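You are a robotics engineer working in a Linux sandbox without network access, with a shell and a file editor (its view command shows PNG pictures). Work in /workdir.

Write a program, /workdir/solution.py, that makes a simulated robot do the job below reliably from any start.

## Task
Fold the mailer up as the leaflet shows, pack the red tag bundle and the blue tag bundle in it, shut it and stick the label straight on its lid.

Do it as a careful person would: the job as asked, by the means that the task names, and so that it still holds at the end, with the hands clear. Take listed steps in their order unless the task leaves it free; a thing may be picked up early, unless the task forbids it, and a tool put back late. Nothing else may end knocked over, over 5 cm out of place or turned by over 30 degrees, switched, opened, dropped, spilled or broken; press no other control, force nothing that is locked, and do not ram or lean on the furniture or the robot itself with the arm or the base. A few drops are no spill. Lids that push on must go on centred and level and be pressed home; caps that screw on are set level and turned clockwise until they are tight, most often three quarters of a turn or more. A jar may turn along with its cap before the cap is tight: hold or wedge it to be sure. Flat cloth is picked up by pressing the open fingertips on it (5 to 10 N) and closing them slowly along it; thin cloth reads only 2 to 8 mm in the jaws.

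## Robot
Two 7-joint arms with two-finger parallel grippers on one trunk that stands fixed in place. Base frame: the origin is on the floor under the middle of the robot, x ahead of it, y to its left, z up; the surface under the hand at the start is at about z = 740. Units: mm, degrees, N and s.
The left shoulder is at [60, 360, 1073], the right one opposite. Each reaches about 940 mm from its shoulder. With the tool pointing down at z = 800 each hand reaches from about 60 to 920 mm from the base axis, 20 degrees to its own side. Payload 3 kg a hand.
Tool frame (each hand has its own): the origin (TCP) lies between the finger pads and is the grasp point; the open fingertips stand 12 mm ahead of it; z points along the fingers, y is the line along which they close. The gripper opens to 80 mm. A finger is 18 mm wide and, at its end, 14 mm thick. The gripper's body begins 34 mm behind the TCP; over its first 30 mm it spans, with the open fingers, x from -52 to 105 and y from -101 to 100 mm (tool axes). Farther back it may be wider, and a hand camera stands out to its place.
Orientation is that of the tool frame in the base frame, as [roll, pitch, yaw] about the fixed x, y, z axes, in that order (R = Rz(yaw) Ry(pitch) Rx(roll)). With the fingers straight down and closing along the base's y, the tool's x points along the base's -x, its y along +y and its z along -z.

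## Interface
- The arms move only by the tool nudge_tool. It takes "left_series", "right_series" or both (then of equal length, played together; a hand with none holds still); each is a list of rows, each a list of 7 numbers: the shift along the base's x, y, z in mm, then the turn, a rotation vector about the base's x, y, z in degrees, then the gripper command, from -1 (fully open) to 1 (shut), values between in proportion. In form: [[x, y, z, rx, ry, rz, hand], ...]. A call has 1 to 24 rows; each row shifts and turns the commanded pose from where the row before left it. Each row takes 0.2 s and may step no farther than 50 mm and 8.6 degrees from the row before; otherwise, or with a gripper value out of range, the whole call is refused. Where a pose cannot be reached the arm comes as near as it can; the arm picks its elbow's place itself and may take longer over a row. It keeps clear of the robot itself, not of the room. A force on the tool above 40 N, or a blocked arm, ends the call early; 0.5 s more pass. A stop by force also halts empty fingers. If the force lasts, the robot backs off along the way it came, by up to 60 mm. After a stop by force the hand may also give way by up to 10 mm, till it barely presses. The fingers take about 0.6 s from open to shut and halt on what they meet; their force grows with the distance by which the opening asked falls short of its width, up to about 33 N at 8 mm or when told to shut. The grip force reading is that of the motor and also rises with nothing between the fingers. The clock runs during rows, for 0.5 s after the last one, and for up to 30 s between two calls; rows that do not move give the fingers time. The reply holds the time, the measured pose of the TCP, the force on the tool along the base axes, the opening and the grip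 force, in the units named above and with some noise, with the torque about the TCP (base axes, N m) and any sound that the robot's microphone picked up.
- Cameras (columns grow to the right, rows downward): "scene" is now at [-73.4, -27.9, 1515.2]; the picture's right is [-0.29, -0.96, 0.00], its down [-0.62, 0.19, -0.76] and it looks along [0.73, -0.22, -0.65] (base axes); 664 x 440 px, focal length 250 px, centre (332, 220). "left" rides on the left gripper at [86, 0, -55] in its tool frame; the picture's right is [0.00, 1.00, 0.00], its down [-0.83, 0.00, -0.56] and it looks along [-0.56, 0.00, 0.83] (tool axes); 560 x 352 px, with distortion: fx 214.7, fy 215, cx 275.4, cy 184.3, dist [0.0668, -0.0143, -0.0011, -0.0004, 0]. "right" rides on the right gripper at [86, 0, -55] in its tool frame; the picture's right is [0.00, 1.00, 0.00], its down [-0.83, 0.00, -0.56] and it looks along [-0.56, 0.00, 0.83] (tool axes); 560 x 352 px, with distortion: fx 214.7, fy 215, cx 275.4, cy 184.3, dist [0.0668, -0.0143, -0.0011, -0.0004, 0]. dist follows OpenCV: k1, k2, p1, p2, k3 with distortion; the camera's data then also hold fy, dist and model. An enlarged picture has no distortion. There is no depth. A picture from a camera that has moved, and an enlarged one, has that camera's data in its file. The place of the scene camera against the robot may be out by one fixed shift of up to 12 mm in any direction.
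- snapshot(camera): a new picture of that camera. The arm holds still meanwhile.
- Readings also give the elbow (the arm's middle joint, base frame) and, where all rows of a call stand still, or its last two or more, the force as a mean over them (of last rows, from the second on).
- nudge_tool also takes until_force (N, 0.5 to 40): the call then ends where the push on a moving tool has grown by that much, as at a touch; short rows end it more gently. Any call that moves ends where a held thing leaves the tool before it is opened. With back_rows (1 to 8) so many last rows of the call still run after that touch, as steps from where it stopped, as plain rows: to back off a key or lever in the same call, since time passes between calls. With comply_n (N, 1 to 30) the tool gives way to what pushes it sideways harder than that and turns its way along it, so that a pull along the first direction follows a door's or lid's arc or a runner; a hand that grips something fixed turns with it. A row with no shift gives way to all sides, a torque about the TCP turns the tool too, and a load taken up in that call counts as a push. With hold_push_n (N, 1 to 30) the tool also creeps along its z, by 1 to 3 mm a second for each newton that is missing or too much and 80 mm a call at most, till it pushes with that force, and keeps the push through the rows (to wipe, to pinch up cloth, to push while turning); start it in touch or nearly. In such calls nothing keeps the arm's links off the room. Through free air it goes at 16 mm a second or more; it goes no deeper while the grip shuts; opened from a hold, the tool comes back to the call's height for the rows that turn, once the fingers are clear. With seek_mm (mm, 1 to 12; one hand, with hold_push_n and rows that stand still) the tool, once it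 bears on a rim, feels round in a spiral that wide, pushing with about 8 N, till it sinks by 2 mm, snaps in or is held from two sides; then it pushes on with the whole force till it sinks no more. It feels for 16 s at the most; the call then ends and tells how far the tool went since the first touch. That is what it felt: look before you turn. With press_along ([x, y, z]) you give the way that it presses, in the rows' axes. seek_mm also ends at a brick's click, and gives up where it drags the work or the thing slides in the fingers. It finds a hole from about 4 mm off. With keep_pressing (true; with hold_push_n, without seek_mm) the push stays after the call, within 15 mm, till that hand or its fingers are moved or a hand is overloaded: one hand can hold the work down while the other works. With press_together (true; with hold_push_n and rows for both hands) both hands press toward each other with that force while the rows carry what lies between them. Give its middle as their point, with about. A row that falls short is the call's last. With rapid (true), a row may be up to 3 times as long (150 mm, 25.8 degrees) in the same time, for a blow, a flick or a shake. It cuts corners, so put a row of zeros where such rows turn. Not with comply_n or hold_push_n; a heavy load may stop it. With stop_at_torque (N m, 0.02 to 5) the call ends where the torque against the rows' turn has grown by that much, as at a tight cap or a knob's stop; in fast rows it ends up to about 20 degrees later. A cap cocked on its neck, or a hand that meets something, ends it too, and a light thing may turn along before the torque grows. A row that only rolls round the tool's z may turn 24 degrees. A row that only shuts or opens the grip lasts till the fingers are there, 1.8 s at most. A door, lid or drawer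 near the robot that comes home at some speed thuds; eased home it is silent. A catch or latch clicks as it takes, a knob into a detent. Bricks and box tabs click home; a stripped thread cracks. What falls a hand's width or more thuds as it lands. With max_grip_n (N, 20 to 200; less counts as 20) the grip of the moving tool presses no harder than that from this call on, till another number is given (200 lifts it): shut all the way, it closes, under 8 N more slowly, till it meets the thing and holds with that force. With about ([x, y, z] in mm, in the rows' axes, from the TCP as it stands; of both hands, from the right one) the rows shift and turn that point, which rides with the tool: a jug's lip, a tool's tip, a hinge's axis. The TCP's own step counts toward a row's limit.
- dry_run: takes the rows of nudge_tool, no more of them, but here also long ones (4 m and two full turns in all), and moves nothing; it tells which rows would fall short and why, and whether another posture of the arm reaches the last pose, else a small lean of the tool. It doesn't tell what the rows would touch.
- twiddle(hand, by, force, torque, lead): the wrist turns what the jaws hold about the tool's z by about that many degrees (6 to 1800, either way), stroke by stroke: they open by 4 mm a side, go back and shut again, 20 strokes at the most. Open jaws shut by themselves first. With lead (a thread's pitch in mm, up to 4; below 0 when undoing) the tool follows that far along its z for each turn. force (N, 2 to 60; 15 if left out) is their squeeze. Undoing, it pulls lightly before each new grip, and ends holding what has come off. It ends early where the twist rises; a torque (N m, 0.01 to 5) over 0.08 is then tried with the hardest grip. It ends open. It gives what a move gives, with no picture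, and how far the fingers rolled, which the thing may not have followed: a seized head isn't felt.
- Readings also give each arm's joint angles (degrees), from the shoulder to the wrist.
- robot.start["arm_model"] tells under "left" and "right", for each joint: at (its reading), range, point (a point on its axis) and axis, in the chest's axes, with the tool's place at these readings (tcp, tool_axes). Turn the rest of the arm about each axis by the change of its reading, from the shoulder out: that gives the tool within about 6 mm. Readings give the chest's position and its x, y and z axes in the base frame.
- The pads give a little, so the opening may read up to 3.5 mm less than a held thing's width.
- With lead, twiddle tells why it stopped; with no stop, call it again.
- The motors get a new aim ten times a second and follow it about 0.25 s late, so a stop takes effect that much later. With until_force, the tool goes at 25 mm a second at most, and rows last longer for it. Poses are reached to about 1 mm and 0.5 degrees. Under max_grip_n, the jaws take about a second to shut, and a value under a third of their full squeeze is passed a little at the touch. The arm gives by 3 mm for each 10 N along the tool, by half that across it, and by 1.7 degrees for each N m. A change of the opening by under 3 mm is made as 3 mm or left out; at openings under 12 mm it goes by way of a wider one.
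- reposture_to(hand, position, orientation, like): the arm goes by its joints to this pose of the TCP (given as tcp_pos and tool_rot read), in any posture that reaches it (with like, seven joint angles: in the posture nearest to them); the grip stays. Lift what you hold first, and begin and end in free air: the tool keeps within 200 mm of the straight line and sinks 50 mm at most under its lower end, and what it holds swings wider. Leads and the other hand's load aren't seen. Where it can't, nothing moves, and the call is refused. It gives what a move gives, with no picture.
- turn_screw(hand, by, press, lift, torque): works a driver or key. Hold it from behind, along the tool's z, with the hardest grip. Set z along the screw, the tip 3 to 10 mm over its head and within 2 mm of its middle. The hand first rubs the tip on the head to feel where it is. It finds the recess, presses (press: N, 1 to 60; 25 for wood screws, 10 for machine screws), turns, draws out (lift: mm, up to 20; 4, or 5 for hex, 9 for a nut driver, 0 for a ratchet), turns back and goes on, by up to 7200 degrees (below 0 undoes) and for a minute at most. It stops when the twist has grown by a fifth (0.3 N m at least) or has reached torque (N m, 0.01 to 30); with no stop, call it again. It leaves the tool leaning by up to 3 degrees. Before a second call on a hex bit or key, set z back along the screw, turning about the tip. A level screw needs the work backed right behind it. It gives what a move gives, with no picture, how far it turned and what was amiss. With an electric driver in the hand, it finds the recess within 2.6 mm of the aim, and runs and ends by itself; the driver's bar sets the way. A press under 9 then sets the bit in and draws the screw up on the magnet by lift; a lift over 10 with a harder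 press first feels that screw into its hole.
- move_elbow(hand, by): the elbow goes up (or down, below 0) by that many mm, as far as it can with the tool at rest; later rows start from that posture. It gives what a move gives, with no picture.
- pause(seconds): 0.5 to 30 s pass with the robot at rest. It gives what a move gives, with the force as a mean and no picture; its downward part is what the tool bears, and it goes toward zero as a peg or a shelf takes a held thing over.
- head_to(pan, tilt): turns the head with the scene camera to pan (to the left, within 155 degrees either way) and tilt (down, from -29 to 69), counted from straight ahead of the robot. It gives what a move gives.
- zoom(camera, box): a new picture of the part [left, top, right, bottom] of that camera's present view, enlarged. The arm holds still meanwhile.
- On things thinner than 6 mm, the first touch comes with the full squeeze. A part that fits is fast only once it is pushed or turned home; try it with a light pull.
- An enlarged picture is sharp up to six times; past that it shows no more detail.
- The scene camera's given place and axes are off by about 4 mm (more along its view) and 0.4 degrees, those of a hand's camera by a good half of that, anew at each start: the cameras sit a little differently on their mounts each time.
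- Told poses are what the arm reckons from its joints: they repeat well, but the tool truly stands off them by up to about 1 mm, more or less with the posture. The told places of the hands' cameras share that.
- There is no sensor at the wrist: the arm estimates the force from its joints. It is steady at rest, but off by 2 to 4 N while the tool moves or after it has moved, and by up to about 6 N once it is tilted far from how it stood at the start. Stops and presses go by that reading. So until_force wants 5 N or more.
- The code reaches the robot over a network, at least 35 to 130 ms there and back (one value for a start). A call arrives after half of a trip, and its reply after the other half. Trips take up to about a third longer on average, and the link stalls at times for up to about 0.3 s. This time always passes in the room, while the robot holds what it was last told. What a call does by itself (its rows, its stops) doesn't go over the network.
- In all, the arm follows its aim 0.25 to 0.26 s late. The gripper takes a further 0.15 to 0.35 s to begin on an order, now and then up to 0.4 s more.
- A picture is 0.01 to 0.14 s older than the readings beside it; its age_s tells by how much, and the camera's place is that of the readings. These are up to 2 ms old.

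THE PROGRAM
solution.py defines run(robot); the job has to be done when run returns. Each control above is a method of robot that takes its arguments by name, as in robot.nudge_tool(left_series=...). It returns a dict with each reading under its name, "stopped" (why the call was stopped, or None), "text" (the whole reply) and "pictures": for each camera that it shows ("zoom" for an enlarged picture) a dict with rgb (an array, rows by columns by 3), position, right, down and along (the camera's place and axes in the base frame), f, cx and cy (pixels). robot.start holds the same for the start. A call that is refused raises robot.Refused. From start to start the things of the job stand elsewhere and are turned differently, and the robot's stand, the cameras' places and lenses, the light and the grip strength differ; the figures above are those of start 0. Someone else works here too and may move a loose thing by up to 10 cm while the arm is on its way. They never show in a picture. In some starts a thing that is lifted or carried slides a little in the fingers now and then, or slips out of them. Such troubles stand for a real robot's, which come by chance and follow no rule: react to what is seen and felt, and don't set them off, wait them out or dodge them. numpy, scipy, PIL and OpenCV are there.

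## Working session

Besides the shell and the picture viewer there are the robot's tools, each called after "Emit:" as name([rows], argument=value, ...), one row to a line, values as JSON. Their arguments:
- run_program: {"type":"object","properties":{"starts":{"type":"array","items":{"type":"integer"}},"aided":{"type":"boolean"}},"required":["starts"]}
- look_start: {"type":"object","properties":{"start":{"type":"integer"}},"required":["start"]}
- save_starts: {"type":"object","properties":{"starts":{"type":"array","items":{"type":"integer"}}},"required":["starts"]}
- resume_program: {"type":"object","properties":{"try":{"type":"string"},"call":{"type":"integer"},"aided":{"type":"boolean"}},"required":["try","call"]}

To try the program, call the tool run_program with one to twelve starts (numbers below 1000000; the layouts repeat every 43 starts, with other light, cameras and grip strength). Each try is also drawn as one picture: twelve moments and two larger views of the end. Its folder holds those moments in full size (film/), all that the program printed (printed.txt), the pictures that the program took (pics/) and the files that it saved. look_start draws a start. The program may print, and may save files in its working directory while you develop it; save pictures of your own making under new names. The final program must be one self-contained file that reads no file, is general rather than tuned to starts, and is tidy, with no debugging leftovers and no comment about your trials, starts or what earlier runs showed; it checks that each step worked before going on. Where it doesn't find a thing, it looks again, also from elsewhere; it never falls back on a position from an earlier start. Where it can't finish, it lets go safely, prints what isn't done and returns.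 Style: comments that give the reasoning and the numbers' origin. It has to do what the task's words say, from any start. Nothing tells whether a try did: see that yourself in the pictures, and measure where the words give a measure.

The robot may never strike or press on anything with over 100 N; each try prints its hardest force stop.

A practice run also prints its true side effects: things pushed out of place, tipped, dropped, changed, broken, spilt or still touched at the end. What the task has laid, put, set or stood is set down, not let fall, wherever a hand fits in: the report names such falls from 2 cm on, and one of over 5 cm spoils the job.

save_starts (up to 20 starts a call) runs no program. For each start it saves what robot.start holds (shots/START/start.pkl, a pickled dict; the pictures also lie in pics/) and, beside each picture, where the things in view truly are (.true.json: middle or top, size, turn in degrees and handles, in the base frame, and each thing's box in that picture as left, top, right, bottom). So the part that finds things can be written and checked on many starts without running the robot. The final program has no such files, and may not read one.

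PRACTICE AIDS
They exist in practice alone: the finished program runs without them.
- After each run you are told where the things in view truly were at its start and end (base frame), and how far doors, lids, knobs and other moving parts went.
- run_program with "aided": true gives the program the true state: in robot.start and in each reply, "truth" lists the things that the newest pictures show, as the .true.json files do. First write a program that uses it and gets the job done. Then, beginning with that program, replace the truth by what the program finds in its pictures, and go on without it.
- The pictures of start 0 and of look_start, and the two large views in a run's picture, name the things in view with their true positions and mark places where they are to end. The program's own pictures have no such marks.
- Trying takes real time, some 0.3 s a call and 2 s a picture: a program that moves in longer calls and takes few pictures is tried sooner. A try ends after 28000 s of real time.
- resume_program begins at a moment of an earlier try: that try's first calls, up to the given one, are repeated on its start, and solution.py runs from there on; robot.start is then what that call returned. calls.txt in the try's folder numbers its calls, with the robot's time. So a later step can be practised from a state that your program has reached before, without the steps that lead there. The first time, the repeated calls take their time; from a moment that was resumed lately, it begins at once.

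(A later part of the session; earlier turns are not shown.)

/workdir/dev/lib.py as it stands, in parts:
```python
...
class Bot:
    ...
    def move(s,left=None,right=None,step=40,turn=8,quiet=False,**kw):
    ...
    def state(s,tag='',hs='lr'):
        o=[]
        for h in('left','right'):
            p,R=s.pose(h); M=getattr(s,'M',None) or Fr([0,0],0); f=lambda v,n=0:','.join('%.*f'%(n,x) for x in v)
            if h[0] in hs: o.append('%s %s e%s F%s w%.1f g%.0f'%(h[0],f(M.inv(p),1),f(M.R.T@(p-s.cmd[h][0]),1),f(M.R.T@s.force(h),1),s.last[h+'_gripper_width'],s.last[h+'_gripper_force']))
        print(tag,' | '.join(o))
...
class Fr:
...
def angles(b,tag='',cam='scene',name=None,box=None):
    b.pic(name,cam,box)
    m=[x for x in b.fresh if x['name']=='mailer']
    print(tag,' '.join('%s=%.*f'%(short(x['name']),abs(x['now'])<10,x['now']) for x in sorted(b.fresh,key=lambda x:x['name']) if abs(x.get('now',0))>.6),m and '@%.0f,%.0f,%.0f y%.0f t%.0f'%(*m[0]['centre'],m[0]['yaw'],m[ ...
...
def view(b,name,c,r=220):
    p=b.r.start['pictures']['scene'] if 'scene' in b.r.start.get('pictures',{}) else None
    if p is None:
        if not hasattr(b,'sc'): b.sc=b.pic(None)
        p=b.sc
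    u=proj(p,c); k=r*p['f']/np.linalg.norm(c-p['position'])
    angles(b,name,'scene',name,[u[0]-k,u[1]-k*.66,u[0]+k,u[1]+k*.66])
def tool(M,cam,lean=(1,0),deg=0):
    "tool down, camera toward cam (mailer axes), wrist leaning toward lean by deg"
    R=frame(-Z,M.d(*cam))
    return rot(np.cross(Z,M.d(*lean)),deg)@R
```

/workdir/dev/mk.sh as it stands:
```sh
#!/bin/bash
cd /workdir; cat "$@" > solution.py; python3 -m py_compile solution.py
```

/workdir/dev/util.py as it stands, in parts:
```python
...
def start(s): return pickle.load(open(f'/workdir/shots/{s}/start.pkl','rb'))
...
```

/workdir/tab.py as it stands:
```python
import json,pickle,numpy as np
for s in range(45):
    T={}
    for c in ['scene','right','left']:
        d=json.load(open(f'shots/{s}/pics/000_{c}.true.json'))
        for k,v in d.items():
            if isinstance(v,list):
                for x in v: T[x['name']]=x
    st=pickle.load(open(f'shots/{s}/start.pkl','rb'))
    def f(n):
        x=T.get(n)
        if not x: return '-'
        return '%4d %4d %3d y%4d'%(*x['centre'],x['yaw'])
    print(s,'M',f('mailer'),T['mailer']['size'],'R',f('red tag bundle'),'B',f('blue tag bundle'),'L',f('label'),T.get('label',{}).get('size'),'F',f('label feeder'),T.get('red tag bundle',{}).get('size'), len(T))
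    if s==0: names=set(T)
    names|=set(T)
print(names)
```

View /workdir/start0/pics/000_scene.png

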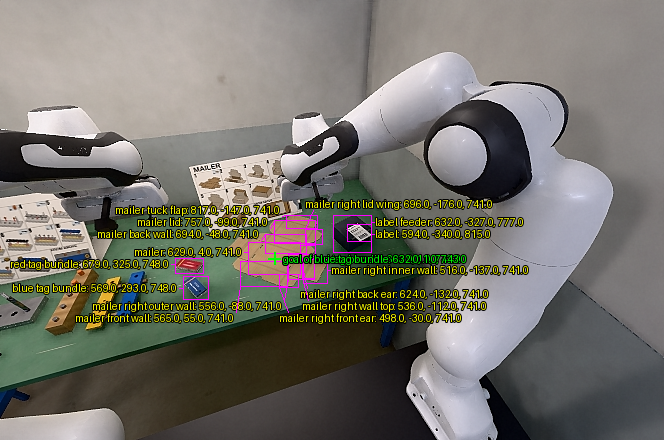

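```bash
cd /workdir; cat shots/9/pics/000_right.true.json | python3 -c "
import json,sys
d=json.load(sys.stdin)
for k,v in d.items():
    if isinstance(v,list):
        for x in v: print(x)
    else: print(k,v)
"; ls runs/* | head -120; python3 -c "
import pickle
s=pickle.load(open('shots/9/start.pkl','rb'))
print(s.keys()); print(s['arm_model']['right'])"
```

```text
time_s 0.0
{'name': 'mailer', 'centre': [561.0, -145.0, 741.0], 'size': [176.0, 108.0, 3.0], 'yaw': -88.0, 'tilt': 0, 'foot_top_z': [740.0, 743.0], 'box': [326, -6, 508, 103]}
{'name': 'red tag bundle', 'centre': [630.0, 182.0, 748.0], 'size': [92.0, 39.0, 17.0], 'yaw': -117.0, 'tilt': 0, 'foot_top_z': [740.0, 757.0]}
{'name': 'mailer inside', 'top': [565.0, -145.0, 743.0], 'size': [132.0, 81.0], 'yaw': -88.0}
{'name': 'blue tag bundle', 'centre': [755.0, 134.0, 748.0], 'size': [92.0, 39.0, 17.0], 'yaw': -159.0, 'tilt': 0, 'foot_top_z': [740.0, 757.0], 'box': [517, 156, 572, 212]}
{'name': 'label', 'centre': [728.0, -439.0, 815.0], 'size': [60.0, 85.0, 0.0], 'yaw': -119.0, 'tilt': 0, 'foot_top_z': [814.0, 816.0], 'box': [149, 164, 210, 225]}
{'name': 'mailer right back ear', 'centre': [646.0, -251.0, 741.0], 'handles': [[642.0, -270.0, 741.0]], 'moves': 'turns', 'axis': [-1.0, -0.03, 0.0], 'pivot': [647.0, -228.0, 741.0], 'now': 0.0, 'shut_open': [90.0, 0.0], 'box': [292, 104, 329, 140]}
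{'name': 'mailer right wall top', 'centre': [566.0, -294.0, 741.0], 'moves': 'turns', 'axis': [-1.0, -0.03, 0.0], 'pivot': [566.0, -291.0, 741.0], 'now': 0.0, 'shut_open': [90.0, 0.0], 'box': [279, 1, 285, 102]}
{'name': 'mailer right inner wall', 'centre': [567.0, -326.0, 741.0], 'handles': [[567.0, -346.0, 741.0]], 'moves': 'turns', 'axis': [-1.0, -0.03, 0.0], 'pivot': [566.0, -298.0, 741.0], 'now': 0.0, 'shut_open': [90.0, 0.0], 'box': [228, 1, 280, 102]}
{'name': 'mailer right outer wall', 'centre': [565.0, -262.0, 741.0], 'moves': 'turns', 'axis': [-1.0, -0.03, 0.0], 'pivot': [564.0, -234.0, 741.0], 'now': -0.0, 'shut_open': [90.0, 0.0], 'box': [284, -1, 338, 105]}
{'name': 'mailer right lid wing', 'centre': [728.0, -238.0, 741.0], 'handles': [[740.0, -257.0, 741.0]], 'moves': 'turns', 'axis': [-1.0, -0.03, 0.0], 'pivot': [725.0, -217.0, 741.0], 'now': 0.0, 'shut_open': [90.0, 0.0], 'box': [297, 142, 330, 192]}
{'name': 'mailer right front ear', 'centre': [483.0, -257.0, 741.0], 'handles': [[488.0, -275.0, 741.0]], 'moves': 'turns', 'axis': [-1.0, -0.03, 0.0], 'pivot': [481.0, -233.0, 741.0], 'now': -0.0, 'shut_open': [90.0, 0.0]}
{'name': 'mailer back wall', 'centre': [644.0, -143.0, 741.0], 'moves': 'turns', 'axis': [0.03, -1.0, 0.0], 'pivot': [615.0, -144.0, 741.0], 'now': -0.0, 'shut_open': [90.0, 0.0], 'box': [324, 95, 459, 141]}
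{'name': 'label feeder', 'centre': [764.0, -458.0, 777.0], 'size': [120.0, 118.0, 75.0], 'yaw': -119.0, 'tilt': 0, 'foot_top_z': [740.0, 815.0], 'box': [121, 149, 229, 251]}
{'name': 'mailer lid', 'centre': [724.0, -140.0, 741.0], 'moves': 'turns', 'axis': [0.03, -1.0, 0.0], 'pivot': [672.0, -142.0, 741.0], 'now': -0.0, 'shut_open': [90.0, 0.0], 'box': [322, 137, 435, 195]}
{'name': 'mailer left inner wall', 'centre': [555.0, 35.0, 741.0], 'handles': [[555.0, 55.0, 741.0]], 'moves': 'turns', 'axis': [1.0, 0.03, 0.0], 'pivot': [556.0, 7.0, 741.0], 'now': 0.0, 'shut_open': [90.0, 0.0], 'box': [515, -8, 581, 90]}
{'name': 'mailer front wall', 'centre': [479.0, -148.0, 741.0], 'moves': 'turns', 'axis': [-0.03, 1.0, 0.0], 'pivot': [507.0, -147.0, 741.0], 'now': 0.0, 'shut_open': [90.0, 0.0]}
runs/002_start1:
pics

runs/005_start0:
film
film.png
pics
printed.txt
solution.py

runs/006_start0:
a.png
b.png
c.png
calls.txt
d.png
e0.png
e1.png
e2.png
e3.png
e4.png
e5.png
film
film.png
pics
printed.txt
solution.py

runs/007_start9:
calls.txt
film
film.png
p_front.pkl
p_front.png
p_front1.pkl
p_front1.png
p_front2.pkl
p_front2.png
p_front3.pkl
p_front3.png
p_own.pkl
p_own.png
p_side.pkl
p_side.png
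p_side1.pkl
p_side1.png
p_side2.pkl
p_side2.png
p_top.pkl
p_top.png
p_top0.pkl
p_top0.png
p_top1.pkl
p_top1.png
p_top2.pkl
p_top2.png
pics
printed.txt
solution.py

runs/008_start9:
calls.txt
film
film.png
p_a0.pkl
p_a0.png
p_a1.pkl
p_a1.png
p_a2.pkl
p_a2.png
p_a3.pkl
p_a3.png
p_a4.pkl
p_a4.png
p_a5.pkl
p_a5.png
p_a6.pkl
p_a6.png
pics
printed.txt
solution.py

runs/009_start9:
calls.txt
film
film.png
p_a0.pkl
p_a0.png
p_a1.pkl
p_a1.png
p_a2.pkl
p_a2.png
p_a3.pkl
p_a3.png
p_a4.pkl
p_a4.png
p_a5.pkl
p_a5.png
pics
printed.txt
solution.py

runs/010_start9:
calls.txt
film
film.png
p_a1.pkl
p_a1.png
p_a2.pkl
p_a2.png
p_a3.pkl
p_a3.png
p_a4.pkl
p_a4.png
p_a5.pkl
p_a5.png
p_a6.pkl
p_a6.png
p_a7.pkl
p_a7.png
dict_keys(['stopped', 'text', 'time_s', 'left_tcp_pos', 'left_tool_rot', 'left_wrist_force', 'left_torque', 'left_gripper_width', 'left_gripper_force', 'left_joint angles', 'left_elbow', 'right_tcp_pos', 'right_tool_rot', 'right_wrist_force', 'right_torque', 'right_gripper_width', 'right_gripper_force', 'right_joint angles', 'right_elbow', 'chest position', 'chest axes', 'head pan, tilt', 'pictures', 'arm_model'])
{'at': [4.96, 7.57, 0.69, 118.9, -0.13, 53.47, 5.79], 'range': [[-164.0, 164.0], [-99.0, 99.0], [-164.0, 164.0], [6.0, 174.0], [-164.0, 164.0], [-33.0, 179.0], [-209.0, 119.0]], 'point': [[60.0, -360.0, 0.0], [60.0, -360.0, 0.0], [101.5, -356.4, 313.2], [182.9, -348.3, 302.4], [539.0, -312.9, 140.5], [539.0, -312.9, 140.5], [626.6, -304.1, 33.6]], 'axis': [[0.0, 0.0, 1.0], [-0.0865, 0.9963, 0.0], [0.1313, 0.0114, 0.9913], [-0.0984, 0.9951, 0.0016], [0.8002, 0.0801, -0.5944], [-0.0998, 0.995, -0.0003], [0.0011, -0.0002, -1.0]], 'slides': [False, False, False, False, False, False, False], 'tcp': [626.7, -304.1, -66.4], 'tool_axes': [[-1.0, 0.0011, -0.0011], [0.0011, 1.0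, -0.0002], [0.0011, -0.0002, -1.0]]}
```

```bash
cd /workdir; ls runs/006_start0/pics | head -30; ls pics | head; python3 -c "
from PIL import Image
for n in 'abcd': print(Image.open('runs/006_start0/%s.png'%n).size)"
```

```text
000_left.json
000_left.png
000_right.json
000_right.png
000_scene.json
000_scene.png
002_scene.json
002_scene.png
003_zoom.json
003_zoom.png
004_zoom.json
004_zoom.png
006_right.json
006_right.png
007_zoom.json
007_zoom.png
008_zoom.json
008_zoom.png
010_zoom.json
010_zoom.png
011_zoom.json
011_zoom.png
012_zoom.json
012_zoom.png
013_zoom.json
013_zoom.png
(664, 440)
(664, 440)
(664, 440)
(560, 352)
```

View /workdir/runs/006_start0/a.png

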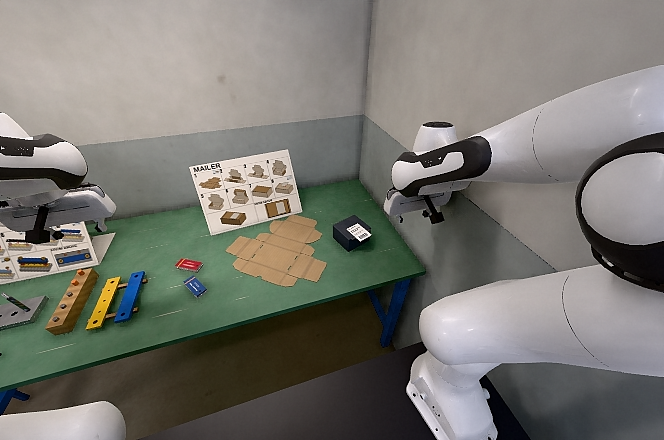

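```bash
cd /workdir; python3 -c "
from PIL import Image
ims=[Image.open('runs/006_start0/'+n+'.png') for n in ['e0','e1','e2','e3','e4','e5']]
W=Image.new('RGB',(560*3,352*2))
for k,i in enumerate(ims): W.paste(i,(560*(k%3),352*(k//3)))
W.save('t.png')"
```

```text
(no output)
```

View /workdir/t.png

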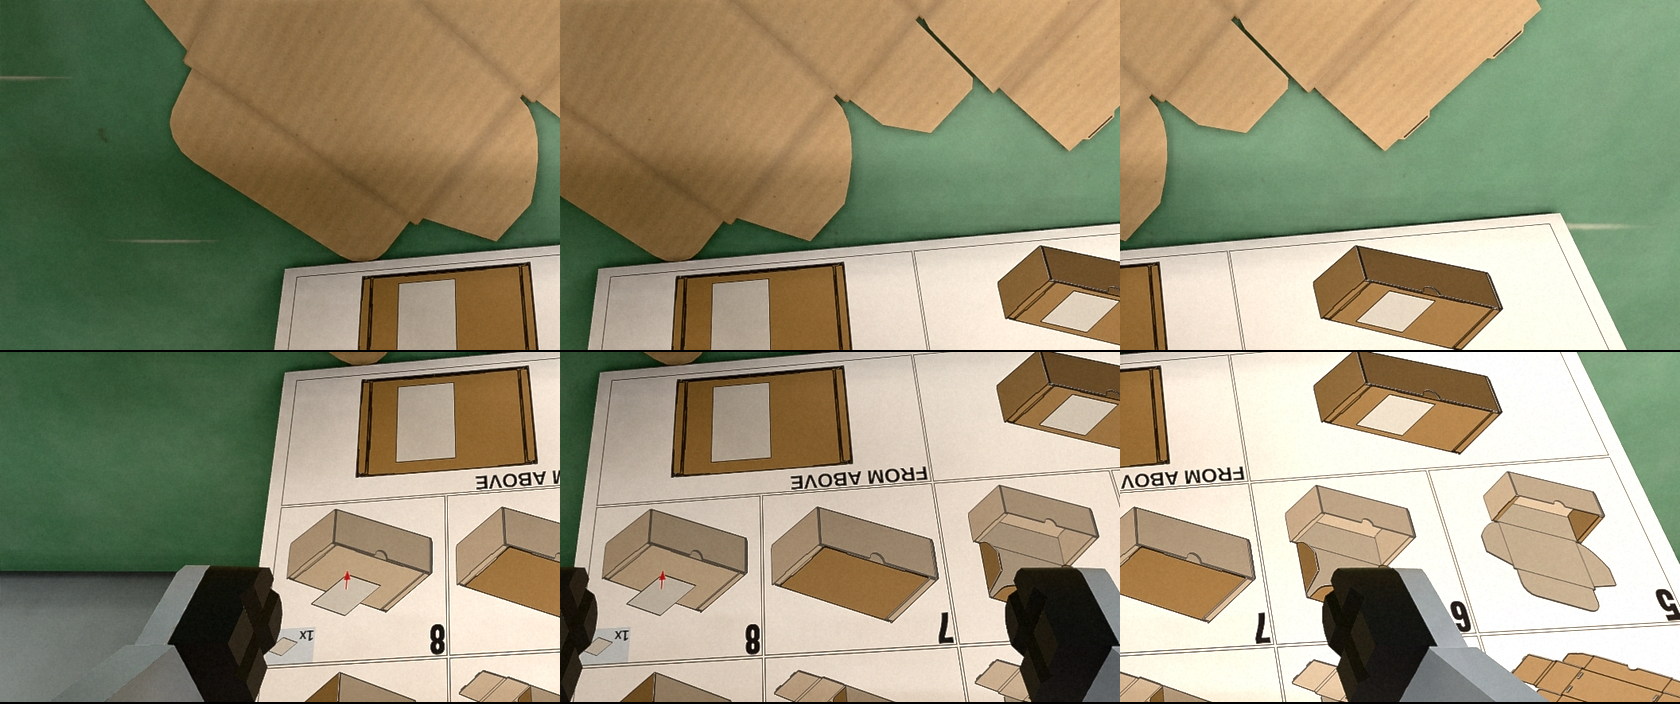

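```bash
cd /workdir; sed -n '/^def run/,$p' runs/013_start9/solution.py; cat runs/013_start9/printed.txt | cut -c1-200; python3 tab.py | cut -c1-150
```

```text
def run(robot):
    b=Bot(robot)
    m=b.T['mailer']; b.M=M=Fr(m['centre'],m['yaw'])
    RL=tool(M,(-1,0),(-1,0),15); RR=tool(M,(0,-1),(1,0),3)
    def arc(a,pre=2.5): 
        c,s=np.cos(np.radians(a)),np.sin(np.radians(a)); return (M(88+(120-pre)*c,0,.8+(120-pre)*s)-RR@np.array([0,-40,12]),RR,80)
    b.move(left=(M(-40,0,200),RL,60),right=(M(180,0,200),RR,80))
    b.move(left=(M(-40,0,30),RL,60),right=(M(180,0,30),RR,80))
    b.move(left=[(M(-40,0,10),)]*3,right=arc(0,-8),step=4); b.state('hold')
    b.move(right=[arc(0)]*3); b.state('in','r')
    for a in (2,4,8,16,30):
        b.move(right=arc(a),step=3); b.state(a,'r'); angles(b,'  ','right')
    b.pic('a0','right',[60,120,260,330])
    b.move(right=(M(200,0,150),),left=(M(-40,0,150),)); angles(b,'  ','right')
    RL=tool(M,(0,-1))
    b.move(left=(M(0,0,150),RL,80),right=([420,-330,860],DOWN,0))
    for k in range(3):
        m=b.T['mailer']; M=Fr(m['centre'],m['yaw']); M2=Fr([504,-145],-90)
        if abs(M.c[0]-504)<4: break
        b.move(left=(M(0,0,25),tool(M,(0,-1)),80))
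        b.move(left=[(M(0,0,14.5-3*k),)]*3,step=4); b.state('press','l')
        b.move(left=(M2(0,0,14.5-3*k),tool(M2,(0,-1))),step=5); b.state('slid','l')
        b.move(left=(M2(0,0,60),)); angles(b,'  ','left')
    m=b.T['mailer']; b.M=M=Fr(m['centre'],m['yaw'])
    b.move(left=(M(-100,0,200),tool(M,(-1,0))))
    RL=tool(M,(0,1),(0,1),20); RR=tool(M,(0,-1),(0,-1),50)
    def arc(a,r=43,x=40): 
        c,s=np.cos(np.radians(a)),np.sin(np.radians(a)); return (M(x,-54-r*c-1.4*s,1.4+r*s-1.4*c)-RR@np.array([-9,0,12]),RR)
    b.move(left=(M(-30,45,100),RL,60),right=(M(40,-150,60),RR))
    b.move(left=(M(-30,45,30),),right=(M(40,-150,-10),))
    b.move(left=[(M(-30,45,11),)]*3,right=arc(-25),step=10)
    b.move(right=[(None,)]*3); b.state('ready')
    last=-25
    def to(a):
        nonlocal last
        b.move(right=[arc(x) for x in np.linspace(last,a,int(abs(a-last)//8)+2)[1:]]+[(None,)]*3); last=a
        b.state(a,'r'); angles(b,'   ','left')
    for a in (-12,-6,5,20,-25,45,-20,70,0,90,20,110,40,130,50): to(a)
    b.r.pause(seconds=30); angles(b,'30s','left')
    view(b,'a1',M2(0,0,30))
hold l -39.9,1.0,16.7 e0.1,1.0,6.7 F-1.3,-2.7,11.4 w60 | r 175.9,-0.6,15.4 e-0.8,-0.6,0.5 F0.0,-1.6,0.2 w80
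in r 167.8,-0.7,15.9 e1.6,-0.7,1.0 F8.1,-0.2,1.1 w80
2 r 167.7,-0.3,20.1 e1.6,-0.3,1.1 F5.3,0.4,0.6 w80
   ROW=2 @562,-145,741 y-88 t0
4 r 167.4,-0.2,24.2 e1.5,-0.2,1.1 F6.6,-0.6,1.0 w80
   RIW=2 ROW=2 RWT=2 @562,-145,741 y-88 t0
8 r 166.4,-0.1,32.2 e1.4,-0.1,1.0 F6.6,-1.5,0.0 w80
   RIW=4 ROW=4 RWT=5 @562,-145,741 y-88 t0
16 r 162.3,-0.1,48.4 e0.7,-0.1,1.1 F4.0,-0.1,0.7 w80
   RIW=8 ROW=8 RWT=8 @562,-145,741 y-88 t0
30 r 149.8,-0.2,73.7 e-0.7,-0.2,0.1 F0.7,-0.2,0.8 w80
    @562,-145,741 y-88 t0
    @562,-145,742 y-88 t0
press l -0.6,1.2,15.3 e-0.6,0.2,0.8 F-1.0,0.8,2.7 w80
slid l -2.9,-56.6,15.8 e-0.9,0.3,1.3 F-1.1,0.6,0.9 w80
    @559,-144,742 y-88 t0
press l -1.5,-1.9,15.0 e-0.4,0.0,3.5 F-2.9,-1.8,7.7 w80
slid l -2.9,-55.7,15.3 e-1.0,1.2,3.8 F-0.4,3.2,5.3 w80
    @526,-146,742 y-89 t0
press l 0.1,-34.4,15.1 e0.3,0.6,6.6 F-1.4,-4.2,13.3 w80
slid l -2.5,-53.8,15.1 e-0.5,3.1,6.6 F-0.6,2.5,10.0 w80
    @510,-146,741 y-89 t0
   ! ["right hand out of reach, approached as far as the arm can: row 12 (row 12: the arm would meet the robot's body"]
ABORT l -29.5,45.8,101.8 e0.0,0.0,0.0 F-1.3,-1.3,-0.4 w60 | r 42.8,-148.3,62.0 e0.0,0.0,0.0 F-0.8,2.8,-0.8 w0
0 M  629    4 741 y-129 [176.0, 108.0, 3.0] R  679  325 748 y  60 B  569  293 748 y  33 L  594 -340 815 y -71 [60.0, 85.0, 0.0] F  632 -327 777 y -71 
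1 M  617 -200 741 y-105 [176.0, 108.0, 3.0] R  562   92 748 y  98 B  708  180 748 y -44 L  648 -492 815 y-115 [60.0, 85.0, 0.0] F  685 -510 777 y-115 
2 M  529  -86 741 y-103 [176.0, 108.0, 3.0] R  472  291 748 y-146 B  621  186 748 y -72 L  677 -467 815 y -72 [60.0, 85.0, 0.0] F - [92.0, 39.0, 17.0]
3 M  592  -66 741 y   5 [176.0, 108.0, 3.0] R  485  238 748 y-124 B  722  290 748 y -43 L  659 -448 815 y -98 [60.0, 85.0, 0.0] F  699 -453 777 y -98 
4 M  590 -105 741 y -78 [176.0, 108.0, 3.0] R  648  121 748 y 127 B  782  101 748 y -89 L  657 -557 815 y -91 [60.0, 85.0, 0.0] F - [92.0, 39.0, 17.0]
5 M  506  -82 741 y -97 [176.0, 108.0, 3.0] R  572  227 748 y -21 B  689  254 748 y-158 L  613 -294 815 y-110 [60.0, 85.0, 0.0] F  651 -307 777 y-110 
6 M  514  -87 741 y 114 [176.0, 108.0, 3.0] R  412  217 748 y 177 B  592  102 748 y 129 L  405 -515 815 y -73 [60.0, 85.0, 0.0] F  444 -503 777 y -73 
7 M  459 -136 741 y -71 [176.0, 108.0, 3.0] R  502  280 748 y -11 B  687  122 748 y-141 L  555 -459 815 y -71 [60.0, 85.0, 0.0] F  593 -445 777 y -71 
8 M  511  -70 741 y -59 [176.0, 108.0, 3.0] R  380  292 748 y 126 B  573  160 748 y-167 L  498 -342 815 y-102 [60.0, 85.0, 0.0] F  538 -351 777 y-102 
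9 M  561 -145 741 y -88 [176.0, 108.0, 3.0] R  630  182 748 y-117 B  755  134 748 y-159 L  728 -439 815 y-119 [60.0, 85.0, 0.0] F  764 -458 777 y-119 
10 M  591 -193 741 y -83 [176.0, 108.0, 3.0] R  522   95 748 y -54 B  682  113 748 y -79 L  638 -460 815 y-109 [60.0, 85.0, 0.0] F - [92.0, 39.0, 17.0
11 M  531 -202 741 y -71 [176.0, 108.0, 3.0] R  472  177 748 y-171 B  695  124 748 y 130 L  686 -556 815 y -75 [60.0, 85.0, 0.0] F - [92.0, 39.0, 17.0
12 M  640 -126 741 y-131 [176.0, 108.0, 3.0] R  571  217 748 y 125 B  614  116 748 y   2 L  730 -439 815 y -91 [60.0, 85.0, 0.0] F - [92.0, 39.0, 17.0
13 M  601 -265 741 y -90 [176.0, 108.0, 3.0] R  561   92 748 y  62 B  674  244 748 y -38 L  753 -452 815 y-121 [60.0, 85.0, 0.0] F - [92.0, 39.0, 17.0
14 M  596 -138 741 y  43 [176.0, 108.0, 3.0] R  702  124 748 y 107 B  470  174 748 y -55 L  474 -522 815 y -96 [60.0, 85.0, 0.0] F  514 -527 777 y -96
15 M  495 -106 741 y-112 [176.0, 108.0, 3.0] R  471  216 748 y -68 B  621  164 748 y -43 L  668 -434 815 y-115 [60.0, 85.0, 0.0] F - [92.0, 39.0, 17.0
16 M  454 -128 741 y-113 [176.0, 108.0, 3.0] R  639  157 748 y-139 B  460  121 748 y-161 L  579 -456 815 y -55 [60.0, 85.0, 0.0] F  612 -432 777 y -55
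17 M  592 -167 741 y-101 [176.0, 108.0, 3.0] R  693  151 748 y  84 B  815   -2 748 y 145 L  795 -522 815 y -74 [60.0, 85.0, 0.0] F - [92.0, 39.0, 17.0
18 M  502  -82 741 y -65 [176.0, 108.0, 3.0] R  694  129 748 y-178 B  525  309 748 y -39 L  539 -425 815 y -73 [60.0, 85.0, 0.0] F  578 -413 777 y -73
19 M  513 -108 741 y -99 [176.0, 108.0, 3.0] R  701  250 748 y -53 B  696  105 748 y  29 L  675 -418 815 y -94 [60.0, 85.0, 0.0] F  716 -420 777 y -94
20 M  573  -86 741 y  36 [176.0, 108.0, 3.0] R  493  199 748 y  -7 B  580  300 748 y-168 L  637 -421 815 y -64 [60.0, 85.0, 0.0] F - [92.0, 39.0, 17.0
21 M  592  -59 741 y -55 [176.0, 108.0, 3.0] R  517  329 748 y  54 B  534  224 748 y-152 L  560 -412 815 y -80 [60.0, 85.0, 0.0] F  600 -405 777 y -80
22 M  395 -186 741 y -79 [176.0, 108.0, 3.0] R  385  119 748 y-170 B  538  240 748 y-139 L  590 -419 815 y-106 [60.0, 85.0, 0.0] F  629 -430 777 y-106
23 M  581  -50 741 y-130 [176.0, 108.0, 3.0] R  550  184 748 y  43 B  762  236 748 y  78 L  595 -436 815 y -70 [60.0, 85.0, 0.0] F  633 -423 777 y -70
24 M  598 -170 741 y  21 [176.0, 108.0, 3.0] R  581  275 748 y   1 B  615  190 748 y  23 L  559 -483 815 y -64 [60.0, 85.0, 0.0] F  596 -466 777 y -64
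25 M  594    1 741 y-111 [176.0, 108.0, 3.0] R  866  290 748 y-177 B  770  162 748 y-175 L  591 -361 815 y-103 [60.0, 85.0, 0.0] F  631 -370 777 y-103
26 M  698 -137 741 y  88 [176.0, 108.0, 3.0] R  575  274 748 y -75 B  555   92 748 y -35 L  488 -504 815 y-115 [60.0, 85.0, 0.0] F  525 -521 777 y-115
27 M  488 -134 741 y  76 [176.0, 108.0, 3.0] R  499  140 748 y  61 B  663  161 748 y -44 L  439 -499 815 y -62 [60.0, 85.0, 0.0] F  475 -480 777 y -62
28 M  503 -114 741 y-146 [176.0, 108.0, 3.0] R  615  179 748 y 125 B  448  304 748 y 102 L  506 -463 815 y-108 [60.0, 85.0, 0.0] F  545 -475 777 y-108
29 M  576  -16 741 y -60 [176.0, 108.0, 3.0] R  516  302 748 y  23 B  661  292 748 y -96 L  725 -357 815 y -51 [60.0, 85.0, 0.0] F - [92.0, 39.0, 17.0
30 M  413 -104 741 y -43 [176.0, 108.0, 3.0] R  339  216 748 y-159 B  463  331 748 y  -8 L  497 -407 815 y -81 [60.0, 85.0, 0.0] F  537 -401 777 y -81
31 M  608 -138 741 y  46 [176.0, 108.0, 3.0] R  538  344 748 y-116 B  716  241 748 y -28 L  608 -415 815 y-101 [60.0, 85.0, 0.0] F  648 -422 777 y-101
32 M  653  -91 741 y  39 [176.0, 108.0, 3.0] R  558  207 748 y -74 B  763  221 748 y -38 L  772 -404 815 y -94 [60.0, 85.0, 0.0] F - [92.0, 39.0, 17.0
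33 M  642   30 741 y 157 [176.0, 108.0, 3.0] R  541  202 748 y-155 B  670  255 748 y  73 L  650 -345 815 y-120 [60.0, 85.0, 0.0] F  685 -365 777 y-120
34 M  488  -69 741 y -65 [176.0, 108.0, 3.0] R  451  339 748 y  71 B  739  232 748 y  16 L  650 -268 815 y -83 [60.0, 85.0, 0.0] F  690 -263 777 y -83
35 M  684 -133 741 y   6 [176.0, 108.0, 3.0] R  765  275 748 y  85 B  541  167 748 y -75 L  618 -477 815 y -61 [60.0, 85.0, 0.0] F  654 -457 777 y -61
36 M  616 -176 741 y-109 [176.0, 108.0, 3.0] R  648  236 748 y -16 B  697   64 748 y-164 L  563 -539 815 y -69 [60.0, 85.0, 0.0] F  601 -524 777 y -69
37 M  568  -24 741 y-107 [176.0, 108.0, 3.0] R  760  146 748 y-170 B  622  377 748 y-140 L  598 -354 815 y -58 [60.0, 85.0, 0.0] F  632 -332 777 y -58
38 M  437  -99 741 y -55 [176.0, 108.0, 3.0] R  378  174 748 y  42 B  551  240 748 y 172 L  624 -447 815 y-115 [60.0, 85.0, 0.0] F  660 -464 777 y-115
39 M  521 -156 741 y-102 [176.0, 108.0, 3.0] R  504  138 748 y -29 B  681  197 748 y-118 L  515 -558 815 y -86 [60.0, 85.0, 0.0] F  555 -555 777 y -86
40 M  467 -119 741 y -80 [176.0, 108.0, 3.0] R  501  184 748 y -70 B  618  142 748 y 135 L  606 -386 815 y-109 [60.0, 85.0, 0.0] F  645 -400 777 y-109
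41 M  588 -147 741 y 139 [176.0, 108.0, 3.0] R  427  151 748 y -23 B  625  184 748 y -13 L  595 -363 815 y-110 [60.0, 85.0, 0.0] F  633 -377 777 y-110
42 M  466 -177 741 y -30 [176.0, 108.0, 3.0] R  552  198 748 y -15 B  406  190 748 y -63 L  420 -399 815 y-106 [60.0, 85.0, 0.0] F  459 -410 777 y-106
43 M  629    4 741 y-129 [176.0, 108.0, 3.0] R  679  325 748 y  60 B  569  293 748 y  33 L  594 -340 815 y -71 [60.0, 85.0, 0.0] F  632 -327 777 y -71
44 M  617 -200 741 y-105 [176.0, 108.0, 3.0] R  562   92 748 y  98 B  708  180 748 y -44 L  648 -492 815 y-115 [60.0, 85.0, 0.0] F  685 -509 777 y-115
{'plate rest', 'mailer left wall top', 'mailer left inner wall', 'mailer left front ear', 'label feeder', 'mailer back wall', 'label', 'red tag bundle
```

```bash
cd /workdir; cat > dev/e4.py <<'E'
def run(robot):
    b=Bot(robot)
    m=b.T['mailer']; b.M=M=Fr(m['centre'],m['yaw'])
    RL=tool(M,(-1,0),(-1,0),15)
    u=lambda a: np.array([np.cos(np.radians(a)),np.sin(np.radians(a))])
    def arc(a,pre=2.5,a3=None):
        roll=min(3+1.5*a,30); RR=tool(M,(0,-1),(1,0),roll)
        e=np.array([88.3,1.3])+57*u(a)+6.7*u(2*a)+56*u(3*a)+1.3*u(3*a-90)
        return (M(e[0],0,e[1])-RR@np.array([0,-40-pre,12-min(a,5)])+Z*max(0,.8-a),RR,80)
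    p,RR,_=arc(0,-8)
    b.move(left=(M(-40,0,200),RL,60),right=(p+Z*200,RR,80))
    b.move(left=(M(-40,0,30),RL,60),right=(p+Z*20,RR,80))
    b.move(left=[(M(-40,0,9),)]*3,right=arc(0,-8),step=4); b.state('hold')
    b.move(right=[arc(0)]*3); b.state('in','r')
    last=0
    def to(a,pre=2.5):
        nonlocal last
        b.move(right=[arc(x,pre) for x in np.linspace(last,a,int(abs(a-last)//1)+1)[1:]]+[(None,)]*2); last=a
        b.state(a,'r'); angles(b,'   ','left')
    for a in (4,8,12,16,20,25,30): to(a)
    view(b,'a0',M(60,0,50))
    b.move(right=(b.cmd['right'][0]+M.d(40,0,0),),step=5); b.state('out','r');angles(b,'   ','right')
    b.r.pause(seconds=20); angles(b,'20s','right')
    view(b,'a1',M(60,0,50))
E
dev/mk.sh dev/lib.py dev/e4.py
```

```text
(no output)
```

Emit:
run_program(starts=[9], aided=true)

```text
start 9: the program ran to its end; ended at 46 s after 24 calls; force stops 0; side effects: order box is still touched; picture: runs/023_start9/film.png
truly, at the start (base frame, mm): mailer middle [561.0, -145.0, 741.0], turned -88.0 degrees; red tag bundle middle [630.0, 182.0, 748.0], turned -117.0 degrees; mailer inside top [565.0, -145.0, 743.0], turned -88.0 degrees; blue tag bundle middle [755.0, 134.0, 748.0], turned -159.0 degrees; label middle [728.0, -439.0, 815.0], turned -119.0 degrees; mailer right back ear middle [646.0, -251.0, 741.0], turned to 0.0 degrees (shut 90.0, open 0.0); mailer right wall top middle [566.0, -294.0, 741.0], turned to 0.0 degrees (shut 90.0, open 0.0); mailer right inner wall middle [567.0, -326.0, 741.0], turned to 0.0 degrees (shut 90.0, open 0.0); mailer right outer wall middle [565.0, -262.0, 741.0], turned to -0.0 degrees (shut 90.0, open 0.0); mailer right lid wing middle [728.0, -238.0, 741.0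], turned to 0.0 degrees (shut 90.0, open 0.0); mailer right front ear middle [483.0, -257.0, 741.0], turned to -0.0 degrees (shut 90.0, open 0.0); mailer back wall middle [644.0, -143.0, 741.0], turned to -0.0 degrees (shut 90.0, open 0.0); label feeder middle [764.0, -458.0, 777.0], turned -119.0 degrees; mailer lid middle [724.0, -140.0, 741.0], turned to -0.0 degrees (shut 90.0, open 0.0); mailer left inner wall middle [555.0, 35.0, 741.0], turned to 0.0 degrees (shut 90.0, open 0.0); mailer front wall middle [479.0, -148.0, 741.0], turned to 0.0 degrees (shut 90.0, open 0.0)
truly, at the end (base frame, mm): mailer middle [562.0, -144.0, 741.0], turned -88.0 degrees; red tag bundle middle [630.0, 182.0, 748.0], turned -117.0 degrees; mailer inside top [566.0, -144.0, 743.0], turned -88.0 degrees; blue tag bundle middle [755.0, 134.0, 748.0], turned -159.0 degrees; mailer left outer wall middle [558.0, -27.0, 742.0], turned to 0.0 degrees (shut 90.0, open 0.0); mailer front wall middle [480.0, -147.0, 742.0], turned to 0.0 degrees (shut 90.0, open 0.0); mailer back wall middle [644.0, -142.0, 742.0], turned to 0.0 degrees (shut 90.0, open 0.0); mailer left back ear middle [639.0, -33.0, 742.0], turned to 0.0 degrees (shut 90.0, open 0.0); mailer left front ear middle [477.0, -38.0, 742.0], turned to 0.0 degrees (shut 90.0, open 0.0); mailer left wall top middle [557.0, 4.0, 742.0], turned to -0.0 degrees (shut 90.0, open 0.0); mailer right wall top middle [567.0, -293.0, 742.0], turned to -0.2 degrees (shut 90.0, open 0.0); mailer right outer wall middle [566.0, -261.0, 742.0], turned to 0.2 degrees (shut 90.0, open 0.0); mailer right inner wall middle [568.0, -324.0, 742.0], turned to -0.1 degrees (shut 90.0, open 0.0); mailer left inner wall middle [556.0, 36.0,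 742.0], turned to -0.0 degrees (shut 90.0, open 0.0); mailer right front ear middle [484.0, -256.0, 742.0], turned to 0.0 degrees (shut 90.0, open 0.0); mailer right back ear middle [647.0, -250.0, 742.0], turned to 0.0 degrees (shut 90.0, open 0.0)
truly, parts that move: mailer right back ear turns from 90 (shut) to 0 (open) degrees: 0 at the start, 0 to 0 on the way, 0 at the end; mailer right wall top turns from 90 (shut) to 0 (open) degrees: 0 at the start, -0.2 to 4.3 on the way, -0.2 at the end; mailer right inner wall turns from 90 (shut) to 0 (open) degrees: 0 at the start, -0.1 to 4.1 on the way, -0.1 at the end; mailer right outer wall turns from 90 (shut) to 0 (open) degrees: -0 at the start, -0 to 2 on the way, 0.2 at the end; mailer right lid wing turns from 90 (shut) to 0 (open) degrees: 0 at the start, 0 to 0 on the way, 0 at the end; mailer right front ear turns from 90 (shut) to 0 (open) degrees: -0 at the start, -0 to -0 on the way, 0 at the end; mailer back wall turns from 90 (shut) to 0 (open) degrees: -0 at the start, -0 to -0 on the way, 0 at the end; mailer lid turns from 90 (shut) to 0 (open) degrees: -0 at the start, -0 to -0 on the way, -0 at the end
hold l -39.8,1.2,16.5 e0.2,1.2,7.5 F-4.4,-1.6,11.6 w60.1 g1 | r 175.8,-0.7,15.8 e-0.9,-0.7,1.3 F2.8,-0.1,1.8 w80.0 g0
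in r 168.4,-0.8,16.0 e2.2,-0.8,1.0 F8.9,-0.9,1.0 w80.0 g0
4 r 168.3,-0.1,32.3 e2.2,-0.1,1.2 F6.3,0.7,1.1 w80.0 g0
    RIW=4.1 ROW=2.0 RWT=4.3 @562,-144,741 y-88 t0
8 r 163.3,-0.9,51.7 e-0.4,-0.9,1.3 F1.1,0.8,0.2 w80.0 g0
     @562,-144,741 y-88 t0
12 r 158.2,-0.3,70.5 e-0.9,-0.3,1.0 F0.2,1.1,-0.4 w80.0 g0
     @562,-144,741 y-88 t0
16 r 151.6,-0.4,87.7 e-0.9,-0.4,0.9 F-0.5,2.1,1.7 w80.0 g0
     @562,-144,741 y-88 t0
20 r 142.9,-1.0,101.1 e0.0,-1.0,0.8 F-0.3,0.4,0.4 w80.0 g0
     @562,-144,741 y-88 t0
25 r 125.9,-0.7,112.0 e-0.9,-0.7,0.4 F1.6,1.4,0.7 w80.0 g0
     @562,-144,741 y-88 t0
30 r 108.5,-0.2,119.8 e-0.5,-0.2,0.9 F0.6,1.0,0.3 w80.0 g0
     @562,-144,741 y-88 t0
a0  @562,-144,741 y-88 t0
out r 148.3,-0.6,119.8 e-0.7,-0.6,0.9 F0.5,1.7,-0.1 w80.0 g0
     @562,-144,741 y-88 t0
20s  @562,-144,741 y-88 t0
a1  @562,-144,741 y-88 t0
```

```bash
cd /workdir; for r in 019 020 022; do echo == $r; cut -c1-260 runs/${r}_start9/printed.txt | tail -22; done; tail -5 runs/022_start9/calls.txt | cut -c1-600
```

```text
== 019
down r 24.3,-75.2,14.1 e-0.7,0.1,3.5 F1.7,-1.1,9.7 w80
pre r 24.0,-74.6,14.1 e-1.0,0.2,5.1 F0.5,-3.2,14.0 w73
     @561,-145,741 y-88 t0
5 r 24.0,-73.7,16.2 e-1.0,0.7,5.9 F1.3,-4.7,14.7 w73
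    FW=4.0 @561,-145,741 y-88 t0
10 r 23.9,-73.7,18.7 e-1.1,0.6,5.7 F0.8,-3.5,15.7 w71
    FW=8.2 @561,-145,741 y-88 t0
   ! ['stopped in row 3 (right hand): the force on the tool passed its limit at 40 N (the readings are from after the']
ABORT l -246.4,49.2,324.1 e-0.0,-0.3,0.1 F0.1,-0.5,-1.2 w80 | r 23.8,-71.8,21.5 e0.0,0.0,0.0 F1.7,2.5,-0.1 w79
== 020
down r 24.7,-75.6,14.0 e-0.3,-0.3,3.4 F1.9,-3.3,11.6 w79.7 g0
pre r 24.3,-74.9,14.1 e-0.7,-0.1,5.1 F0.1,-3.0,14.0 w73.4 g3
     @561,-145,741 y-88 t0
5 r 24.2,-73.3,16.3 e-0.8,1.1,5.0 F0.5,-3.5,14.3 w72.7 g10
    FW=4.1 @561,-145,741 y-88 t0
10 r 24.0,-73.1,18.6 e-1.0,1.2,4.6 F0.9,-1.2,12.2 w69.1 g5
    FW=7.7 @562,-145,741 y-88 t0
13 r 24.1,-71.6,19.8 e-0.9,1.9,4.1 F1.4,0.3,9.1 w67.6 g0
     @562,-145,741 y-88 t0
16 r 24.4,-71.0,21.6 e-0.6,1.7,4.3 F2.8,0.2,12.0 w67.4 g0
     @562,-145,741 y-88 t0
20 r 24.2,-69.9,23.9 e-0.8,2.0,4.6 F0.7,-0.8,11.2 w67.3 g0
     @562,-145,741 y-88 t0
25 r 24.1,-67.8,26.2 e-0.9,2.3,4.4 F0.7,2.1,11.4 w64.1 g0
     @562,-145,741 y-88 t0
30 r 24.4,-66.0,28.6 e-0.6,2.1,4.4 F1.0,-0.3,13.1 w63.8 g0
     @562,-145,741 y-88 t0
== 022
s  @510,-146,741 y-89 t0
down r 25.7,-75.3,9.9 e0.7,0.8,6.3 F2.8,-3.3,15.8 w79.8 g0
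(73, -6) r 24.9,-71.9,10.5 e-0.1,0.6,6.6 F3.2,-3.2,17.3 w74.6 g8
     @512,-145,741 y-90 t0
   ! ['stopped in row 2 (right hand): the force on the tool passed its limit at 40 N (the readings are from after the stop); the commanded pose is now the measured one']
ABORT l -299.3,0.1,249.4 e0.7,0.1,-0.6 F-1.5,-0.7,2.3 w80.0 g0 | r 25.9,-71.4,10.6 e0.0,0.0,0.0 F0.8,0.3,0.6 w80.0 g0
36 49.0 s nudge_tool
37 51.4 s nudge_tool
38 52.9 s nudge_tool
39 53.1 s snapshot
40 54.0 s nudge_tool
```

```bash
cd /workdir; cat > dev/e4.py <<'E'
def run(robot):
    b=Bot(robot)
    m=b.T['mailer']; b.M=M=Fr(m['centre'],m['yaw'])
    RL=tool(M,(-1,0),(-1,0),25); RR=tool(M,(0,-1),(1,0),4)
    u=lambda a: np.array([np.cos(np.radians(a)),np.sin(np.radians(a))])
    for y,top in((-78,40),(78,80)):
        def arc(a,pre=3):
            e=np.array([85,1.3])+(50.5-pre)*u(a)+1.3*u(a-90)
            return (M(e[0],y,e[1]-.3)-RR@np.array([0,-40,12.3]),RR,80)
        p,_,_=arc(0,-8)
        b.move(left=(M(-50,y,150),RL,40),right=(p+Z*150,RR,80))
        b.move(left=(M(-50,y,30),RL,40),right=(p+Z*20,RR,80))
        b.move(left=[(M(-50,y,8),)]*3,right=arc(0,-8),step=4); b.state('hold')
        b.move(right=[arc(0)]*3); b.state('in','r')
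        last=0
        for a in (12,25,40,60,80):
            if a>top: break
            b.move(right=[arc(x) for x in np.linspace(last,a,int(abs(a-last)//6)+1)[1:]]); last=a
            b.state(a,'r'); angles(b,'   ','right')
        b.move(right=(b.cmd['right'][0]+M.d(50,0,0),),step=5); b.state('out','r');angles(b,'   ','right')
        b.r.pause(seconds=20); angles(b,'20s','right')
        b.move(left=(M(-50,y,150),),right=(p+Z*150,))
E
dev/mk.sh dev/lib.py dev/e4.py
```

```text
(no output)
```

Emit:
run_program(starts=[9], aided=true)

```text
start 9: the program ran to its end; ended at 77 s after 34 calls; force stops 0; side effects: none; picture: runs/024_start9/film.png
truly, at the start (base frame, mm): mailer middle [561.0, -145.0, 741.0], turned -88.0 degrees; red tag bundle middle [630.0, 182.0, 748.0], turned -117.0 degrees; mailer inside top [565.0, -145.0, 743.0], turned -88.0 degrees; blue tag bundle middle [755.0, 134.0, 748.0], turned -159.0 degrees; label middle [728.0, -439.0, 815.0], turned -119.0 degrees; mailer right back ear middle [646.0, -251.0, 741.0], turned to 0.0 degrees (shut 90.0, open 0.0); mailer right wall top middle [566.0, -294.0, 741.0], turned to 0.0 degrees (shut 90.0, open 0.0); mailer right inner wall middle [567.0, -326.0, 741.0], turned to 0.0 degrees (shut 90.0, open 0.0); mailer right outer wall middle [565.0, -262.0, 741.0], turned to -0.0 degrees (shut 90.0, open 0.0); mailer right lid wing middle [728.0, -238.0, 741.0], turned to 0.0 degrees (shut 90.0, open 0.0); mailer right front ear middle [483.0, -257.0, 741.0], turned to -0.0 degrees (shut 90.0, open 0.0); mailer back wall middle [644.0, -143.0, 741.0], turned to -0.0 degrees (shut 90.0, open 0.0); label feeder middle [764.0, -458.0, 777.0], turned -119.0 degrees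; mailer lid middle [724.0, -140.0, 741.0], turned to -0.0 degrees (shut 90.0, open 0.0); mailer left inner wall middle [555.0, 35.0, 741.0], turned to 0.0 degrees (shut 90.0, open 0.0); mailer front wall middle [479.0, -148.0, 741.0], turned to 0.0 degrees (shut 90.0, open 0.0)
truly, at the end (base frame, mm): mailer middle [562.0, -145.0, 741.0], turned -88.0 degrees; red tag bundle middle [630.0, 182.0, 748.0], turned -117.0 degrees; mailer inside top [566.0, -145.0, 743.0], turned -88.0 degrees; blue tag bundle middle [755.0, 134.0, 748.0], turned -159.0 degrees; label middle [728.0, -439.0, 815.0], turned -119.0 degrees; mailer right back ear middle [646.0, -246.0, 756.0], turned to 36.4 degrees (shut 90.0, open 0.0); mailer back wall middle [644.0, -143.0, 741.0], turned to -0.0 degrees (shut 90.0, open 0.0); mailer left back ear middle [639.0, -34.0, 742.0], turned to 0.0 degrees (shut 90.0, open 0.0); mailer left lid wing middle [723.0, -42.0, 742.0], turned to 0.0 degrees (shut 90.0, open 0.0); mailer lid middle [725.0, -140.0, 742.0], turned to 0.0 degrees (shut 90.0, open 0.0); mailer left outer wall middle [558.0, -28.0, 742.0], turned to 0.0 degrees (shut 90.0, open 0.0); mailer right outer wall middle [565.0, -262.0, 742.0], turned to 0.0 degrees (shut 90.0, open 0.0); mailer right lid wing middle [729.0, -238.0, 742.0], turned to 0.0 degrees (shut 90.0, open 0.0); mailer right wall top middle [566.0, -294.0, 742.0], turned to 0.0 degrees (shut 90.0, open 0.0); mailer left wall top middle [557.0, 4.0, 742.0], turned to -0.0 degrees (shut 90.0, open 0.0); mailer right inner wall middle [567.0, -325.0, 742.0], turned to -0.0 degrees (shut 90.0, open 0.0)
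truly, parts that move: mailer right back ear turns from 90 (shut) to 0 (open) degrees: 0 at the start, 0 to 75.8 on the way, 36.4 at the end; mailer right wall top turns from 90 (shut) to 0 (open) degrees: 0 at the start, 0 to 0 on the way, 0 at the end; mailer right inner wall turns from 90 (shut) to 0 (open) degrees: 0 at the start, 0 to 0 on the way, -0 at the end; mailer right outer wall turns from 90 (shut) to 0 (open) degrees: -0 at the start, -0 to -0 on the way, 0 at the end; mailer right lid wing turns from 90 (shut) to 0 (open) degrees: 0 at the start, 0 to 0 on the way, 0 at the end; mailer right front ear turns from 90 (shut) to 0 (open) degrees: -0 at the start, -0 to 37.7 on the way, 14.1 at the end; mailer back wall turns from 90 (shut) to 0 (open) degrees: -0 at the start, -0 to -0 on the way, -0 at the end; mailer lid turns from 90 (shut) to 0 (open) degrees: -0 at the start, -0 to -0 on the way, 0 at the end
hold l -50.0,-77.2,17.3 e-0.0,0.8,9.3 F-6.1,-5.7,21.1 w40.2 g1 | r 104.4,-78.4,15.7 e-0.0,-0.4,0.9 F-0.3,-0.9,2.4 w79.9 g0
in r 96.2,-78.8,15.8 e2.8,-0.8,1.0 F8.2,-0.2,3.5 w80.0 g0
12 r 95.7,-79.1,24.2 e3.0,-1.1,-0.5 F6.5,2.4,0.4 w80.0 g0
    RFE=9.5 @561,-145,742 y-88 t0
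25 r 92.3,-78.9,35.6 e2.7,-0.9,0.6 F7.0,0.7,1.7 w80.0 g0
    RFE=23 @561,-145,742 y-88 t0
40 r 85.9,-79.0,46.4 e2.7,-1.0,0.8 F8.3,0.6,2.7 w80.0 g0
    RFE=38 @561,-145,742 y-88 t0
out r 133.8,-78.5,46.2 e0.7,-0.5,0.6 F0.5,0.7,0.7 w80.0 g0
    RFE=14 @561,-145,742 y-88 t0
20s RFE=14 @561,-146,742 y-88 t0
hold l -49.9,79.0,17.1 e0.1,1.0,9.1 F-3.1,-6.6,15.9 w40.0 g0 | r 105.1,77.5,16.2 e0.6,-0.5,1.4 F-0.5,1.0,2.2 w80.0 g0
in r 96.7,77.7,16.0 e3.2,-0.3,1.2 F7.3,-1.9,1.9 w80.0 g0
12 r 95.9,77.7,24.3 e3.2,-0.3,-0.4 F6.8,1.7,0.8 w80.0 g0
    RBE=9.6 @561,-145,742 y-88 t0
25 r 93.1,77.7,34.9 e3.5,-0.3,-0.1 F9.2,-0.8,1.7 w80.0 g0
    RBE=23 @562,-145,742 y-88 t0
40 r 85.9,77.8,47.3 e2.7,-0.2,1.7 F6.7,0.8,4.7 w80.0 g0
    RBE=39 @562,-145,742 y-88 t0
60 r 73.1,77.9,58.6 e2.2,-0.1,2.1 F5.2,-0.9,6.1 w80.0 g0
    RBE=59 @562,-145,742 y-88 t0
80 r 59.6,78.0,64.7 e4.1,-0.0,2.1 F10.7,0.8,3.9 w80.0 g0
    RBE=76 @562,-145,742 y-88 t0
out r 105.9,77.7,62.7 e0.4,-0.3,0.1 F1.4,1.0,-0.8 w80.0 g0
    RBE=36 @562,-145,742 y-88 t0
20s RBE=36 @562,-145,742 y-88 t0
```

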